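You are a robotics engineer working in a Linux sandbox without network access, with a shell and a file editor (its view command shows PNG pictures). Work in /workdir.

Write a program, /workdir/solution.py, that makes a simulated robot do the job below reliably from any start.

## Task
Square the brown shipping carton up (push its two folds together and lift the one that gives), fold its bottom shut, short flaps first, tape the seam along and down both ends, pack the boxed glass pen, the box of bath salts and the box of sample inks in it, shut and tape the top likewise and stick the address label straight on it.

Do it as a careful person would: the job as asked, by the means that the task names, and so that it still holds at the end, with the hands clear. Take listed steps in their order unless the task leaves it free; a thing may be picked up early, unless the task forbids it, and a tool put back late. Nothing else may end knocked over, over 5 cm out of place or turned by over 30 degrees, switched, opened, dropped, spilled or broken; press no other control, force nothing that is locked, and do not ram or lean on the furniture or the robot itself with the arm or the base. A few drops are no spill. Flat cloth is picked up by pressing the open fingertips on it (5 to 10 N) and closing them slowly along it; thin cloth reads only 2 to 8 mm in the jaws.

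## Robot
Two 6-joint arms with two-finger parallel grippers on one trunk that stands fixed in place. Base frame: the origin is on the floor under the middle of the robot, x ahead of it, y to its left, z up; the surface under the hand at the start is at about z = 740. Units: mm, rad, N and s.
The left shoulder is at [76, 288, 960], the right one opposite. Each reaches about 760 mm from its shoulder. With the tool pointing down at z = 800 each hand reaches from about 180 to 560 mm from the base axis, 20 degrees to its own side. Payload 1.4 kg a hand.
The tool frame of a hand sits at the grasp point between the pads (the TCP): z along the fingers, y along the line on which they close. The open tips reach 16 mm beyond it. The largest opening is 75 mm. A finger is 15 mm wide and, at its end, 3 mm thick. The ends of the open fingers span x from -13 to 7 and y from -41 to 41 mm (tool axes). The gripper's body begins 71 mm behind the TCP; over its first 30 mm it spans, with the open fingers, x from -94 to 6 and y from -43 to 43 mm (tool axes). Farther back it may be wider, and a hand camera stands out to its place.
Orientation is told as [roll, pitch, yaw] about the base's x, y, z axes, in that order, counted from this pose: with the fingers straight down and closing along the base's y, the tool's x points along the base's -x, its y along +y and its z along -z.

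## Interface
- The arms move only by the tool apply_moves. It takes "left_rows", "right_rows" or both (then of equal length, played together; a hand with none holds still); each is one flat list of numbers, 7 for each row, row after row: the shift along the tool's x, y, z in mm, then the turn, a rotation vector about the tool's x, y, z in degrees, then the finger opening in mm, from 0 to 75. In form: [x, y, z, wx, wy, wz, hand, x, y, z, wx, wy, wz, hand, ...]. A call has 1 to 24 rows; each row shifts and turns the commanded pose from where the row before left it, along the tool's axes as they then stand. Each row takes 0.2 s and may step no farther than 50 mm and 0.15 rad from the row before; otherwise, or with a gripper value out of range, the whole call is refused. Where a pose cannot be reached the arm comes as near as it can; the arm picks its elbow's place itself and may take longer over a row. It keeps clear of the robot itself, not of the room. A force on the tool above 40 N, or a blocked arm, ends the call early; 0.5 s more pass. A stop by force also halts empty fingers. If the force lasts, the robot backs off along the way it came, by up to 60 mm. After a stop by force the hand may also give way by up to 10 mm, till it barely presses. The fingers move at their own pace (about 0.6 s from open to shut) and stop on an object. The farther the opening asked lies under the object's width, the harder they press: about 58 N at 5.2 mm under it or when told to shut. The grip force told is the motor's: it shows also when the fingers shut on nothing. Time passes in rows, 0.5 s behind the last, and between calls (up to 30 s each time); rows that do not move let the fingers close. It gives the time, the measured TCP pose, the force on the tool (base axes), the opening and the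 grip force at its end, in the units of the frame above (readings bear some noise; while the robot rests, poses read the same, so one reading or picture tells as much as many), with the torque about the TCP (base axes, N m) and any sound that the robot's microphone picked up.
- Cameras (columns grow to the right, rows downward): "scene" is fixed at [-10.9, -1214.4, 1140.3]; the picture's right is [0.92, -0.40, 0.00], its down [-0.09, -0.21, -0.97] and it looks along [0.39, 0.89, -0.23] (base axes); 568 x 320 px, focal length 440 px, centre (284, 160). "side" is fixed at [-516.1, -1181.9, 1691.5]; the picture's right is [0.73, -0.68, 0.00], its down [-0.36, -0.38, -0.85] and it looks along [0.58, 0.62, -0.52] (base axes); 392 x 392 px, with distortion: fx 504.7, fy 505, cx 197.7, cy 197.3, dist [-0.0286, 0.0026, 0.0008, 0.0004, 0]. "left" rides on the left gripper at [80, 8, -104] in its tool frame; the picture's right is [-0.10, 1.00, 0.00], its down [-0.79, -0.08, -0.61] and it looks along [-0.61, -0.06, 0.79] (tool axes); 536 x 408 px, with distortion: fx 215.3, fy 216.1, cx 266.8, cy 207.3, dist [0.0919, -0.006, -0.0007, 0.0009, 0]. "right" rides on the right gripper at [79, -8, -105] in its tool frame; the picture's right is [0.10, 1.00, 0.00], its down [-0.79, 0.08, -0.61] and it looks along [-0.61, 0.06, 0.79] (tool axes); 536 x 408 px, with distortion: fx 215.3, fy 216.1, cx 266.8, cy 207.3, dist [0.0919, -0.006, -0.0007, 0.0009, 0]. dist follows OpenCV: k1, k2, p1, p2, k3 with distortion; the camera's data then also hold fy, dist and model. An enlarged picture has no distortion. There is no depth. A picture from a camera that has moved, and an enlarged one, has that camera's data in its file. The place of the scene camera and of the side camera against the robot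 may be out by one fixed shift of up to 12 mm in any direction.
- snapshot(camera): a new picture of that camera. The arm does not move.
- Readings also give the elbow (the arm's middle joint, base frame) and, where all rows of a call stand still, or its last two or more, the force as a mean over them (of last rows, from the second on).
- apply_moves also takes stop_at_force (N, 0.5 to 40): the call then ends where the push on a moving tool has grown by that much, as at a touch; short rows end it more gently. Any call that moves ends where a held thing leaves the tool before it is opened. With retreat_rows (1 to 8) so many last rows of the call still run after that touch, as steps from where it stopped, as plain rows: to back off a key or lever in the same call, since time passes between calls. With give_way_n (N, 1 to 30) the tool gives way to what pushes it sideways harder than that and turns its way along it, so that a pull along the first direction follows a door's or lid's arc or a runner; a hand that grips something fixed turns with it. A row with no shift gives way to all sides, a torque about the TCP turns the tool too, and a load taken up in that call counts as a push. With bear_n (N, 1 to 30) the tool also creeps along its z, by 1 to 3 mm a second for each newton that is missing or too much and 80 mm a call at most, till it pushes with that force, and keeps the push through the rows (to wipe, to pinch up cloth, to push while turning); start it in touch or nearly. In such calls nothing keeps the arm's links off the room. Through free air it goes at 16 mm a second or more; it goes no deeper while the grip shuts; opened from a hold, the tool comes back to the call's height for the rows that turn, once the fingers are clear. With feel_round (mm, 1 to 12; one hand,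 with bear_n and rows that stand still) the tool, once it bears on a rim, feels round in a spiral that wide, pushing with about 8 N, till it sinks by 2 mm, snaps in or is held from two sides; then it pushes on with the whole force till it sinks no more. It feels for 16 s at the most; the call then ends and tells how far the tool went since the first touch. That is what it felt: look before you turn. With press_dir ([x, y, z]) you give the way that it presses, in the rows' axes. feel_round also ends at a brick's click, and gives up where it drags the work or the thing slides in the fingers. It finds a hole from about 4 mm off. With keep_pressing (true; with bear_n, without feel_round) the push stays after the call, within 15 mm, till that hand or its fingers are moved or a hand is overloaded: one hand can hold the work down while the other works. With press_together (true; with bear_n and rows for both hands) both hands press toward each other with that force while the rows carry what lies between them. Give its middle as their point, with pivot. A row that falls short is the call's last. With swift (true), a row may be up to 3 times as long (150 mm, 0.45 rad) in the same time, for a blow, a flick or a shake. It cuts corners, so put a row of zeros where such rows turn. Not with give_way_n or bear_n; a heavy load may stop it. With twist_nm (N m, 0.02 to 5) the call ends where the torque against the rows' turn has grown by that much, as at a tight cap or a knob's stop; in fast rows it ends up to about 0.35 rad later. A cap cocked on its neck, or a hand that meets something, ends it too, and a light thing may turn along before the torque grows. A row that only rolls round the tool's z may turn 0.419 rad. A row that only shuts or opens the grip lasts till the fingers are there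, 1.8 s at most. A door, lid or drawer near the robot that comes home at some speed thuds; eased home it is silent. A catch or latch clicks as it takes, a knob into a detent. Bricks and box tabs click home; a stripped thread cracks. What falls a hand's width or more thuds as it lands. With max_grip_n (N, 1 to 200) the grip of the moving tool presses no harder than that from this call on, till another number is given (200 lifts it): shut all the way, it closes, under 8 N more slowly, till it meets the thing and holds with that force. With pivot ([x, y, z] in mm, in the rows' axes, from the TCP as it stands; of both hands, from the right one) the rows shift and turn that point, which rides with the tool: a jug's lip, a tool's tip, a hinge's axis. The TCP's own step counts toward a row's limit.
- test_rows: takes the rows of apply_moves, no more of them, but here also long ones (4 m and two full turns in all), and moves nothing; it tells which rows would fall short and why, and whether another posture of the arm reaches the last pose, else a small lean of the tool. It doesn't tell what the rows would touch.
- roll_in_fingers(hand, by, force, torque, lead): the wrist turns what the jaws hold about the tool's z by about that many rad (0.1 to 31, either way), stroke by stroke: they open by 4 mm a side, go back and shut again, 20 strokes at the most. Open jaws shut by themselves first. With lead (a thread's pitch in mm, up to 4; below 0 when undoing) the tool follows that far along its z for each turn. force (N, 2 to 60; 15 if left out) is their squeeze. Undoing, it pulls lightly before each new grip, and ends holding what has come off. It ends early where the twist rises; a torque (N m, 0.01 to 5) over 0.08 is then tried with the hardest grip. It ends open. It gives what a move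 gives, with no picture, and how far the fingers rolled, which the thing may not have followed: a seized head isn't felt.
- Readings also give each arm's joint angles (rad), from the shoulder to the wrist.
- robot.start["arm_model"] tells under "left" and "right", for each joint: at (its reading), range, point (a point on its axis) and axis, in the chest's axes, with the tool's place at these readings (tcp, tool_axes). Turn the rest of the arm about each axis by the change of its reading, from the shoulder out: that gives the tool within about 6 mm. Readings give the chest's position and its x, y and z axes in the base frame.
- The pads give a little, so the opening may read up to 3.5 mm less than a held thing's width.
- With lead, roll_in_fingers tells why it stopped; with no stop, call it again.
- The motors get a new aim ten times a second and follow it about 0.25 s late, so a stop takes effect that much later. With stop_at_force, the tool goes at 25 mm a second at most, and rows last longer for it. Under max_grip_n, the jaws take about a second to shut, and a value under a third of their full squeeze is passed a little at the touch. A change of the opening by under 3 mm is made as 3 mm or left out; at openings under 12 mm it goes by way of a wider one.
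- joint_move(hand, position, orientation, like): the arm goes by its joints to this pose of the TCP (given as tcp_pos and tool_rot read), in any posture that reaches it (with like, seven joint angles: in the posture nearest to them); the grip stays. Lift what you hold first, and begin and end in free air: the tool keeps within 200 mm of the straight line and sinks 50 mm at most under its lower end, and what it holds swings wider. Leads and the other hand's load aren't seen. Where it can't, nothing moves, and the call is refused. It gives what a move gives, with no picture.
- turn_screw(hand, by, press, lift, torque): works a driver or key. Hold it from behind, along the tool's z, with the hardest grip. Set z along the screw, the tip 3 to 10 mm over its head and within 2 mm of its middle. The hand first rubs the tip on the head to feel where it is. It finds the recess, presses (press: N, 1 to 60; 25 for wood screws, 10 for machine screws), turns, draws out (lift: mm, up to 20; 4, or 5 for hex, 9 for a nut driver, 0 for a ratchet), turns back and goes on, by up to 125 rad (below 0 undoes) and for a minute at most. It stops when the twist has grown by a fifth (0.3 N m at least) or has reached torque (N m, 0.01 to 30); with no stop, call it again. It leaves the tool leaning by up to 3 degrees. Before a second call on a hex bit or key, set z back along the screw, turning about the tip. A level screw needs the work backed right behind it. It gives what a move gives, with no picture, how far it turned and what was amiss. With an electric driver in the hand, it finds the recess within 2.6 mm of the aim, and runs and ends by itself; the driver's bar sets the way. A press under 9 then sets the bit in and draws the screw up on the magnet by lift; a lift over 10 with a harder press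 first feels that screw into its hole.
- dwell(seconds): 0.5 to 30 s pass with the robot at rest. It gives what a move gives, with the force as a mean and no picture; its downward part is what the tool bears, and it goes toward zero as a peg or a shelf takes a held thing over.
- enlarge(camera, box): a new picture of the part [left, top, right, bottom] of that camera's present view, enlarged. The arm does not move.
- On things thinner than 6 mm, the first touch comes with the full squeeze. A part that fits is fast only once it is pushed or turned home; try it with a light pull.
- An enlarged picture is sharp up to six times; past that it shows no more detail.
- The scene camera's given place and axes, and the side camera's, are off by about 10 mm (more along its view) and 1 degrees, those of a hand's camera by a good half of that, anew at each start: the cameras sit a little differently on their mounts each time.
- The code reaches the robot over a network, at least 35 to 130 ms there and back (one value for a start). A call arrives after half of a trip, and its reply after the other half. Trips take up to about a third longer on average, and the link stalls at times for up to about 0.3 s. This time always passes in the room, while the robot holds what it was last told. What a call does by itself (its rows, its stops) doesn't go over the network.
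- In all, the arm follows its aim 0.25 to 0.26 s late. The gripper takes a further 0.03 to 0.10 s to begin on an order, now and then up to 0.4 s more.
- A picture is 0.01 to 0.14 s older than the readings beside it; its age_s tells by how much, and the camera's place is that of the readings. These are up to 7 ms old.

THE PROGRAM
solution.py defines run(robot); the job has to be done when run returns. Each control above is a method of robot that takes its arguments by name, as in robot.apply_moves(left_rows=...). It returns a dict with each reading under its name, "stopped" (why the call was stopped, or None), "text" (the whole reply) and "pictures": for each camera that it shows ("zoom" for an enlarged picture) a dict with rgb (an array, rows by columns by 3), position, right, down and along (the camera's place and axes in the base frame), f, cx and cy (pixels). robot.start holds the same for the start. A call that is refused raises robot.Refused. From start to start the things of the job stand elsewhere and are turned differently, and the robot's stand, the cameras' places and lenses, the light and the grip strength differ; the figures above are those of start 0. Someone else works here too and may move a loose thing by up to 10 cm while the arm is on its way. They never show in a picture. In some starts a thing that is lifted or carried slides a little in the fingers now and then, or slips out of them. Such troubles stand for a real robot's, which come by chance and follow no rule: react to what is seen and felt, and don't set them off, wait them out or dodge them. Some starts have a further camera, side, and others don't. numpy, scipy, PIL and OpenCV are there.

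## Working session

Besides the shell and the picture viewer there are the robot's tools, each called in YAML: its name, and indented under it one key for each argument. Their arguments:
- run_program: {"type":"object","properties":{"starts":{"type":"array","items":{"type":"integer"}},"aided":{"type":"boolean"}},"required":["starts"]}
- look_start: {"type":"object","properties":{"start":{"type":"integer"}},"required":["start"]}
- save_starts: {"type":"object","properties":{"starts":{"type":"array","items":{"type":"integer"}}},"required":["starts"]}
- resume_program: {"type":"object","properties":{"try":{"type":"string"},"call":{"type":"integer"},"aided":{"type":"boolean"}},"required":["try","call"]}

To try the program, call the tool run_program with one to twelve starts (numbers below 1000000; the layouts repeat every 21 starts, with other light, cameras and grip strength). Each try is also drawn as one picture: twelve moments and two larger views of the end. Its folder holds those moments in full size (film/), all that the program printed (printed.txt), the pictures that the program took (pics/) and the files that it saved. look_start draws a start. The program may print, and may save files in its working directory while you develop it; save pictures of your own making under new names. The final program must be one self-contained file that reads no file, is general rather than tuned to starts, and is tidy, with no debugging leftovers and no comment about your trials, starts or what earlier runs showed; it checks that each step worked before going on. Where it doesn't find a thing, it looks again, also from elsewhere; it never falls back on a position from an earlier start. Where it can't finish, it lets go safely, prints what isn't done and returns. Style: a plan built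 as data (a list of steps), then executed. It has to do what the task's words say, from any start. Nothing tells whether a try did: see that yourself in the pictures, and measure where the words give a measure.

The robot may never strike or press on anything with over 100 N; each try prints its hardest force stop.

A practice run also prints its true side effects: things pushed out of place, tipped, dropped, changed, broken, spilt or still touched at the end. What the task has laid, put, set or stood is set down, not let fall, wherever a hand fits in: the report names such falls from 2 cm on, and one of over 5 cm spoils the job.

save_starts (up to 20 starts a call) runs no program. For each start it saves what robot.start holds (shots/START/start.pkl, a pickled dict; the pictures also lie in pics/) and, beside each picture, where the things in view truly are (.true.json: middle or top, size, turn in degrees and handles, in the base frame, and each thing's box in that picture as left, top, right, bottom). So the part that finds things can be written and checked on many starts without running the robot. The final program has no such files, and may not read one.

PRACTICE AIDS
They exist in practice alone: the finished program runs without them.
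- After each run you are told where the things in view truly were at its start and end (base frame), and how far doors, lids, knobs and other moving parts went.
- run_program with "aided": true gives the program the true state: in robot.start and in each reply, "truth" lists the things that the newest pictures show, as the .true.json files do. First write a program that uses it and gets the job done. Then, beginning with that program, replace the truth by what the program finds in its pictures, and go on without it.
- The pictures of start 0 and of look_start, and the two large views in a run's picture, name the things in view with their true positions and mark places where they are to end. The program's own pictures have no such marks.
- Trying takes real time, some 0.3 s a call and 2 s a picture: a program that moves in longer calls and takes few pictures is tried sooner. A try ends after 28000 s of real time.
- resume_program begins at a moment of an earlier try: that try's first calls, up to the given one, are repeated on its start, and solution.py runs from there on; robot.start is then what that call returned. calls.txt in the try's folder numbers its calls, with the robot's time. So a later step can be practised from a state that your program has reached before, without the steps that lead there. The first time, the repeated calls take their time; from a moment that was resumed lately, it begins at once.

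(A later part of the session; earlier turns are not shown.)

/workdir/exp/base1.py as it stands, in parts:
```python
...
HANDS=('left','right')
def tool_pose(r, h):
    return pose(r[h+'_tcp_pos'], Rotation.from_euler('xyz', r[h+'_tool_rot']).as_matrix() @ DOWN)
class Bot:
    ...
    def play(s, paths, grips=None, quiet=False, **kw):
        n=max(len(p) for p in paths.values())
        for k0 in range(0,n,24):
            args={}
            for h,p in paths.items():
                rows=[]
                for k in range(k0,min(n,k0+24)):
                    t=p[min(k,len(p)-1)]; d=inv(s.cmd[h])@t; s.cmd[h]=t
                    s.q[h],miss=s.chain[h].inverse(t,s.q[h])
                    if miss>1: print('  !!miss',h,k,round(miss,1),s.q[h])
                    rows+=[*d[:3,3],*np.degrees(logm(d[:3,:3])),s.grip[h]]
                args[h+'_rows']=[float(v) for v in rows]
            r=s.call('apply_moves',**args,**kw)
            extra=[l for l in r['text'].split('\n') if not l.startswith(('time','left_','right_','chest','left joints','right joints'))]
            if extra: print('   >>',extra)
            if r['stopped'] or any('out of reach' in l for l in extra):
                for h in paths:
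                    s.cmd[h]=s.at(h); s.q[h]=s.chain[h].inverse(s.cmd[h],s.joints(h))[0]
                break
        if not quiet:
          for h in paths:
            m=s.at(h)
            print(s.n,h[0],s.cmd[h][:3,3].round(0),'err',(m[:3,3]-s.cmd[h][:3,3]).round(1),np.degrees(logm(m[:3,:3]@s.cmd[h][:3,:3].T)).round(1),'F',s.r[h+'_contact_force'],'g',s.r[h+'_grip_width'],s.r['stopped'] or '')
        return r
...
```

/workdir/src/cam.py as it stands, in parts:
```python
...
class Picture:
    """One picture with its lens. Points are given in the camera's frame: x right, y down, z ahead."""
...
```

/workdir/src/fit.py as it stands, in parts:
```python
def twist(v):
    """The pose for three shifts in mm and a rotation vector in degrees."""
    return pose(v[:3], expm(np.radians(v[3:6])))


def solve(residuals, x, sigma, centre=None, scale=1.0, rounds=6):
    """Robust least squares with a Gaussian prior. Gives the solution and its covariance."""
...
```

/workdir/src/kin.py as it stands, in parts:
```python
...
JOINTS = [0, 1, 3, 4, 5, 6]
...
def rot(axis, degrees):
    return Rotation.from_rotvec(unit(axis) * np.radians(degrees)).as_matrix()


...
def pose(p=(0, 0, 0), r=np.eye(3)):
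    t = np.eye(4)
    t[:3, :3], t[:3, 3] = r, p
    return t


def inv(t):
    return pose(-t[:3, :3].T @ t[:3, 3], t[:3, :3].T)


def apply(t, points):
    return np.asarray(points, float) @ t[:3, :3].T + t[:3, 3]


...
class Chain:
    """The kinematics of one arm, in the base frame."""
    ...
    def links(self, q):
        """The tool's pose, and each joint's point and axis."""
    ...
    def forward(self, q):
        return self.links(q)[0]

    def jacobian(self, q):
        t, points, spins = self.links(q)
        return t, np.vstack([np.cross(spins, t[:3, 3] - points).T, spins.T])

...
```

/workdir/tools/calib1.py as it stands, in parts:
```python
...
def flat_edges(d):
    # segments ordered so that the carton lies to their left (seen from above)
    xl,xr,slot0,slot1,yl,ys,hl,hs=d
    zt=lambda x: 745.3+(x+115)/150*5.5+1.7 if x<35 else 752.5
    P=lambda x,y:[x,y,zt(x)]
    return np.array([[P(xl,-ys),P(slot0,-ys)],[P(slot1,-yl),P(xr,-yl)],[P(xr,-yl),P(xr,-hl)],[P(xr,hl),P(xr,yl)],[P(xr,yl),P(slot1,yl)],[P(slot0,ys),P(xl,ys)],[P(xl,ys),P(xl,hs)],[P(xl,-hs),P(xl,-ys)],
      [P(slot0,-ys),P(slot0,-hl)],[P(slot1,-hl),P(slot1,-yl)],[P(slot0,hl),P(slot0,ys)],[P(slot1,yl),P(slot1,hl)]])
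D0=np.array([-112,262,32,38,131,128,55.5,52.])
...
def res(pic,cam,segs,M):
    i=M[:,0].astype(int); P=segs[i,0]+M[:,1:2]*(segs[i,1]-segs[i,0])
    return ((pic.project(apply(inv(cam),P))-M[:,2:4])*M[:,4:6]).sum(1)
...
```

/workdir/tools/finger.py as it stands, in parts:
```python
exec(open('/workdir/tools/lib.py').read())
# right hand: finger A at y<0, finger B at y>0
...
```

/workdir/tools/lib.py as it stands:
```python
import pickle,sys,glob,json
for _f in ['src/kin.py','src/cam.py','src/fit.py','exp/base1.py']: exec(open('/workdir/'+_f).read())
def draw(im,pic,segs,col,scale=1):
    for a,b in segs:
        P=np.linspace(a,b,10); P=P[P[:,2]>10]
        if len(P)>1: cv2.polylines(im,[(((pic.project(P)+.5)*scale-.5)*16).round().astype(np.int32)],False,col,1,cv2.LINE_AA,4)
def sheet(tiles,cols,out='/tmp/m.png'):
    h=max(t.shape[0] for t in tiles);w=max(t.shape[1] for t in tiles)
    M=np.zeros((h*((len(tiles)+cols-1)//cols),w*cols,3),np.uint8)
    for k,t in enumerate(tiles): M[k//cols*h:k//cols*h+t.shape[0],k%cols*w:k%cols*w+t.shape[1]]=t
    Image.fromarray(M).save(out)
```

View /tmp/m.png

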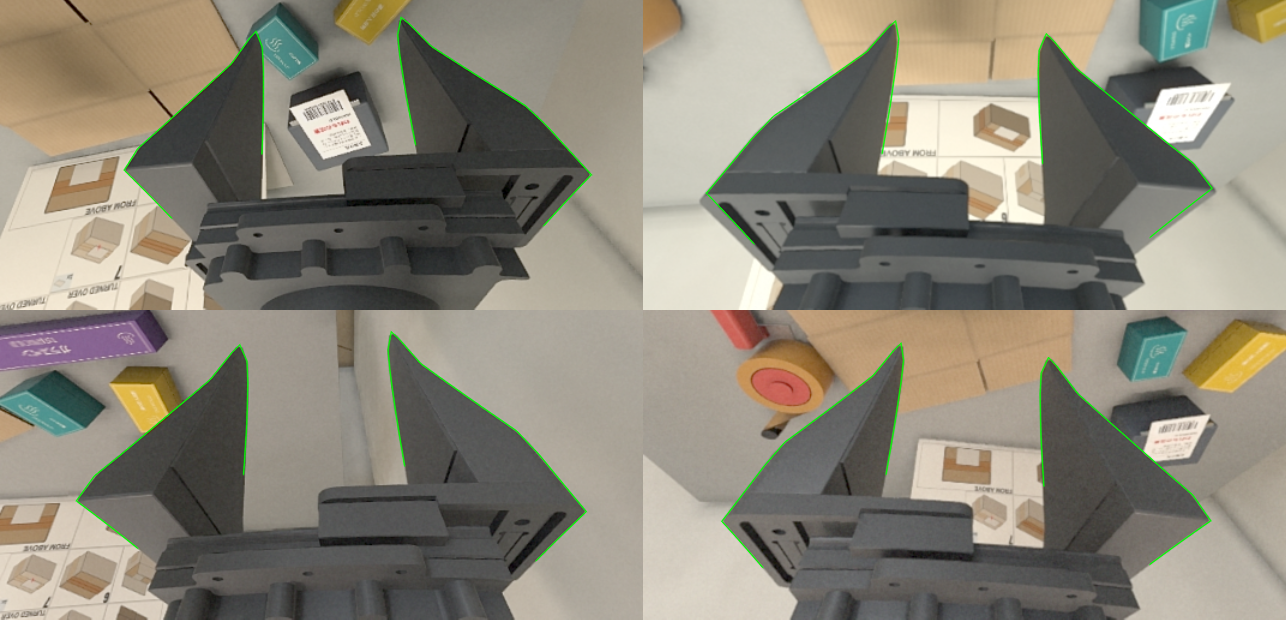

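```bash
cd /workdir; cat > tools/calib2.py <<'E'
import pickle,sys
src=open('/workdir/tools/calib1.py').read().split("if __name__")[0]; exec(src); exec(open('/workdir/src/fit.py').read())
views=pickle.load(open(sys.argv[1]+'/views.pkl','rb'))
st=pickle.load(open(f'/workdir/shots/{sys.argv[2]}/start.pkl','rb'))
chest=pose(st['chest position'],np.array(st['chest axes']).T)
bad=[int(a) for a in sys.argv[3:]]
def grav(ch,q):
    t,p,a=ch.links(q)
    coms=[(p[1]+p[2])/2,(p[2]+p[3])/2,(p[3]+p[4])/2,p[5],apply(t,[-30,0,-90])]
    m=[1.4,1.0,0.45,0.4,0.9]
    return np.array([sum(mm*9.81e-3*np.cross(c-p[j],-Z)@a[j] for k,(c,mm) in enumerate(zip(coms,m)) if k+1>=j) for j in range(6)])
MT={'left':np.array([3.07,3.27,8.9,-0.22,-0.11,-0.15]),'right':np.array([-5.32,0.06,5.69,0.49,-0.4,-0.76])}
CH={h:Chain(st['arm_model'][h],chest) for h in HANDS}
V=[v for v in views if v['l']['n'] not in bad and len(v['M'])>100]
for v in V:
    h=v['h'];ch=CH[h]
    v['P']=Picture(v['pic']); v['read']=tool_pose(v['l']['r'],h)
    q=np.array(v['l']['r'][h+'_joint angles'])[JOINTS]; v['q']=q
    v['g']=grav(ch,q); v['e']=v['l']['qc'][h]-q; v['rest']=inv(ch.forward(q))@v['P'].read@twist(MT[h]); v['M']=v['M'][::3]
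print(np.array([(inv(v['read'])@v['P'].read)[:3,3] for v in V]).reshape(2,-1,3)[:,:4])
def cam(z,v):
    h=v['h']; x=z[:36] if h=='left' else z[36:72]
    dq=np.radians(x[:6]+x[6:12]*v['g']+x[12:18]*np.tanh(v['g']/0.05)+x[18:24]*np.tanh(v['e']/0.001))
    B=pose(CH[h].points[0])
    return inv(v['C']@pose([z[72],z[73],0],rot(Z,z[74])))@B@twist(x[30:36])@inv(B)@CH[h].forward(v['q']+dq)@v['rest']@twist(x[24:30])
e=[1e-3]*6; base=[5,5,5,.5,.5,1e-3]; mt=[.7,.7,.7,.4,.4,.4]
for name,sig in dict(off=[2]*6+e*3+mt+e,offbase=[2]*6+e*3+mt+base,sag=[2]*6+[.3]*6+e+[.2]*6+mt+e,all=[2]*6+[.3]*6+[.2]*12+mt+base).items():
    sig=np.r_[sig,sig,.3,.3,.3,[2]*8]
    f=lambda x:np.concatenate([res(v['P'],cam(x,v),flat_edges(D0+x[75:]),v['M']) for v in V])
    x,_=solve(f,np.zeros(len(sig)),sig,scale=3,rounds=3);x,_=solve(f,x,sig,scale=1,rounds=4); r=f(x)
    print(name,'med',np.median(abs(r)).round(3),'p90',np.percentile(abs(r),90).round(2),'carton',x[72:75],D0+x[75:])
    for s in (x[:36],x[36:72]): print('   off',s[:6],'sag',s[6:12],'back',s[12:18],'dir',s[18:24],'\n      mount',s[24:30],'base',s[30:36])
E
time python3 tools/calib2.py runs/004_start8 8 49 55
```

```text
[[[  79.41   -7.68 -104.43]
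  [  79.38   -7.84 -104.13]
  [  79.99   -7.55 -104.16]
  [  79.12   -7.43 -104.11]]

 [[  78.86   -6.92 -104.13]
  [  78.43    7.92 -104.93]
  [  78.31    8.48 -104.8 ]
  [  78.44    7.83 -105.14]]]
off med 0.48 p90 1.45 carton [0.13 0.6  0.46] [-109.16  261.54   33.82   39.87  129.94  127.24   55.27   51.96]
   off [-0.01  0.17  0.69 -1.35 -0.29  1.01] sag [ 0.  0.  0.  0. -0.  0.] back [ 0.  0.  0. -0.  0.  0.] dir [-0. -0. -0. -0.  0. -0.] 
      mount [-0.18  0.68  0.2  -0.01 -0.1   0.01] base [-0. -0.  0. -0. -0.  0.]
   off [-0.93 -0.58  1.32 -2.52 -1.83 -0.31] sag [ 0.  0. -0. -0.  0.  0.] back [ 0. -0.  0. -0.  0.  0.] dir [-0.  0. -0.  0. -0. -0.] 
      mount [-0.19  0.47 -1.79 -0.37 -0.23 -0.04] base [-0. -0.  0. -0.  0. -0.]
offbase med 0.35 p90 1.13 carton [0.02 0.03 0.08] [-111.46  261.8    32.26   38.32  131.49  128.26   55.44   52.01]
   off [ 0.24  0.37  0.74 -1.59 -0.36  0.96] sag [0. 0. 0. 0. 0. 0.] back [ 0.  0.  0. -0.  0.  0.] dir [-0. -0. -0. -0.  0. -0.] 
      mount [-0.1   0.63 -0.07  0.01 -0.08 -0.03] base [-1.3   4.39  2.41  0.11 -0.34 -0.  ]
   off [-0.54 -0.54  1.23 -3.18 -1.7   0.37] sag [ 0.  0.  0.  0. -0.  0.] back [ 0. -0.  0.  0.  0.  0.] dir [-0.  0. -0.  0.  0.  0.] 
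      mount [-0.17  0.47 -0.62 -0.1  -0.01  0.14] base [-8.33 -2.22  2.09 -0.11 -0.13 -0.  ]
sag med 0.283 p90 0.86 carton [0.05 0.33 0.24] [-109.78  260.39   32.93   38.96  130.07  127.2    55.37   51.99]
   off [-0.05 -0.57  0.85 -1.17 -0.38  0.75] sag [ 0.    0.05 -0.02  0.22  0.    0.05] back [ 0. -0.  0. -0.  0.  0.] dir [-0.12 -0.02 -0.06 -0.07 -0.04 -0.1 ] 
      mount [-0.09  0.69  0.5  -0.18 -0.01  0.02] base [ 0. -0. -0.  0. -0.  0.]
   off [-0.77 -2.77  1.08 -3.01 -1.69  0.11] sag [ 0.    0.16  0.19  0.36  0.7  -0.01] back [ 0. -0.  0.  0.  0. -0.] dir [-0.15 -0.05 -0.02 -0.   -0.06 -0.03] 
      mount [ 0.07  0.59 -1.46  0.04 -0.04 -0.09] base [-0. -0. -0. -0.  0. -0.]
all med 0.212 p90 0.66 carton [0.02 0.03 0.06] [-111.46  261.86   32.15   38.21  131.24  128.09   55.47   52.  ]
   off [ 0.03 -0.43  0.81 -1.13 -0.46  0.73] sag [ 0.    0.04 -0.01  0.26 -0.11  0.02] back [ 0.   -0.    0.01 -0.01  0.13  0.13] dir [-0.1  -0.04 -0.07 -0.06 -0.01 -0.11] 
      mount [-0.08  0.4   0.21 -0.18 -0.01  0.  ] base [-1.16  1.96 -0.12 -0.02 -0.32 -0.  ]
   off [-0.62 -0.54  0.91 -2.87 -1.72  0.34] sag [ 0.    0.05 -0.04  0.33  0.12 -0.  ] back [ 0.   -0.01  0.01  0.11  0.14 -0.04] dir [-0.13 -0.05 -0.03 -0.01 -0.04 -0.03] 
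      mount [-0.09  0.05 -0.43  0.09 -0.01  0.09] base [-8.29 -0.92  1.46 -0.21 -0.45 -0.  ]
real	0m12.203s
user	0m14.670s
sys	0m0.096s
```

```bash
cd /workdir; cat > tools/stiff.py <<'E'
exec(open('/workdir/tools/lib.py').read())
log=pickle.load(open('runs/004_start8/log.pkl','rb')); st=pickle.load(open('shots/8/start.pkl','rb'))
chest=pose(st['chest position'],np.array(st['chest axes']).T)
import matplotlib; matplotlib.use('Agg'); import matplotlib.pyplot as plt
fig,ax=plt.subplots(2,6,figsize=(18,6))
for i,h in enumerate(HANDS):
    ch=Chain(st['arm_model'][h],chest); E=[];T=[];D=[];prev=ch.q0
    for l in log:
        if l['name']!='apply_moves' or abs(l['qc'][h]-prev).max()<1e-6 or (h=='right' and l['n']>33): continue
        q=np.array(l['r'][h+'_joint angles'])[JOINTS]; t,J=ch.jacobian(q)
        w=np.r_[np.array(l['r'][h+'_contact_force'])*1e-3,l['r'][h+'_torque']]
        E.append(np.degrees(l['qc'][h]-q)); T.append(J.T@w); D.append(np.sign(l['qc'][h]-prev)); prev=l['qc'][h]
    E,T,D=map(np.array,(E,T,D))
    for j in range(6): ax[i,j].scatter(E[:,j],T[:,j],c=D[:,j],cmap='bwr'); ax[i,j].grid()
plt.tight_layout(); plt.savefig('/tmp/m.png',dpi=80)
E
python3 tools/stiff.py
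```

```text
Traceback (most recent call last):
  File "/workdir/tools/stiff.py", line 4, in <module>
    import matplotlib; matplotlib.use('Agg'); import matplotlib.pyplot as plt
    ^^^^^^^^^^^^^^^^^
ModuleNotFoundError: No module named 'matplotlib'
```

View /tmp/m.png

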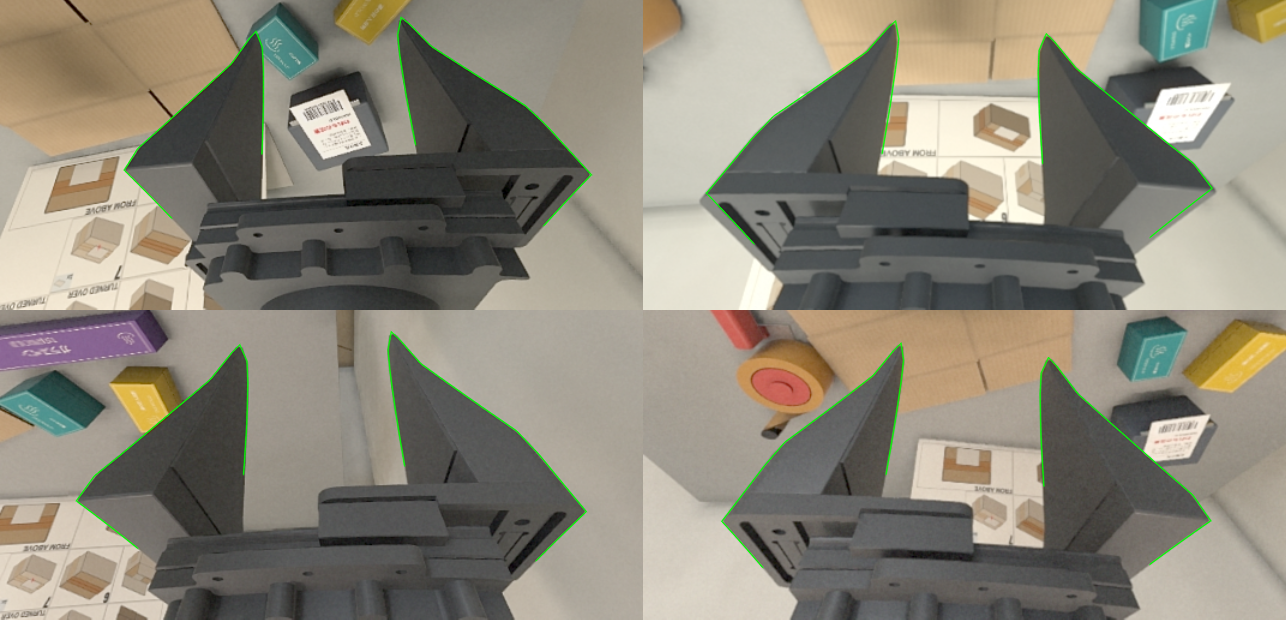

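```bash
cd /workdir; python3 - <<'E'
s=open('tools/stiff.py').read()
s=s.replace("import matplotlib; matplotlib.use('Agg'); import matplotlib.pyplot as plt\nfig,ax=plt.subplots(2,6,figsize=(18,6))\n","")
s=s[:s.index("    for j in range(6): ax")]+"""    for j in range(6):
        A=np.column_stack([E[:,j],np.ones(len(E))]); c=np.linalg.lstsq(A,T[:,j],rcond=None)[0]
        print(h,j,'Nm/deg,off',c.round(3),'res',np.std(A@c-T[:,j]).round(3),'Tstd',T[:,j].std().round(3),'e+',E[D[:,j]>0,j].mean().round(2),E[D[:,j]>0,j].std().round(2),'e-',E[D[:,j]<0,j].mean().round(2),E[D[:,j]<0,j].std().round(2))
    if h=='right': print(np.c_[E,T][:12])
"""
open('tools/stiff.py','w').write(s)
E
python3 tools/stiff.py
```

```text
left 0 Nm/deg,off [0.08 0.17] res 1.15 Tstd 1.15 e+ 0.17 0.18 e- -0.24 0.09
left 1 Nm/deg,off [-0.08  0.41] res 0.645 Tstd 0.652 e+ 1.07 0.85 e- -0.69 0.61
left 2 Nm/deg,off [-0.39  0.08] res 1.388 Tstd 1.496 e+ 0.55 0.31 e- -1.32 1.39
left 3 Nm/deg,off [0.81 0.29] res 1.059 Tstd 1.223 e+ 0.42 0.56 e- -0.22 0.77
left 4 Nm/deg,off [-0.19  0.03] res 0.36 Tstd 0.373 e+ 0.58 0.14 e- -0.42 0.12
left 5 Nm/deg,off [-0.01 -0.01] res 0.182 Tstd 0.182 e+ 0.39 0.26 e- -0.43 0.23
right 0 Nm/deg,off [-0.87 -0.03] res 0.695 Tstd 0.714 e+ 0.19 0.12 e- -0.1 0.12
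right 1 Nm/deg,off [0.08 0.11] res 0.424 Tstd 0.428 e+ 0.67 0.31 e- -0.77 0.27
right 2 Nm/deg,off [-1.98  0.17] res 1.011 Tstd 1.41 e+ 0.51 0.25 e- -0.31 0.33
right 3 Nm/deg,off [0.93 0.14] res 0.917 Tstd 0.97 e+ 0.11 0.21 e- -0.29 0.33
right 4 Nm/deg,off [-0.18  0.04] res 0.148 Tstd 0.179 e+ 0.58 0.21 e- -0.46 0.23
right 5 Nm/deg,off [-0.21 -0.02] res 0.125 Tstd 0.152 e+ 0.36 0.17 e- -0.42 0.12
[[ 0.06  0.04 -0.03  0.02 -0.02  0.06 -0.36 -0.17 -0.46 -0.29  0.18 -0.07]
 [ 0.14  1.11 -0.52  0.3  -0.44  0.2  -0.22 -0.28  0.23  0.48  0.12 -0.13]
 [ 0.02 -0.68  0.36 -0.22 -0.72 -0.24 -0.55 -0.18 -1.47 -1.01  0.09  0.17]
 [ 0.37  0.54 -0.19  0.17  0.2   0.58  0.75  0.61  2.04  1.39 -0.06 -0.41]
 [ 0.06 -0.93 -0.11  0.07 -0.16 -0.47 -0.19  0.73  0.72  0.09  0.31 -0.01]
 [ 0.19 -0.83  0.62 -0.68  0.83 -0.34  0.56 -0.08 -1.23 -0.87 -0.23 -0.05]
 [-0.08 -0.37  0.22  0.41 -0.51  0.33  0.16 -0.16 -1.12 -0.86  0.06 -0.04]
 [ 0.41  0.96 -0.89  0.15  0.48  0.62 -0.58  0.11  0.7   0.45  0.21 -0.15]
 [-0.01 -0.42  0.16  0.28 -0.5  -0.33  0.01 -0.36 -1.65 -1.13 -0.02 -0.03]
 [ 0.25 -0.52  0.68 -0.69 -0.4   0.4  -0.84 -0.24 -1.43 -0.78  0.11  0.08]
 [ 0.1   0.49 -0.11 -0.4   0.64 -0.42 -0.41 -0.06  0.12  0.1  -0.03  0.1 ]
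 [ 0.04  0.83  0.02 -0.37  0.91  0.24 -2.09  0.36  1.87  1.26 -0.24  0.19]]
```

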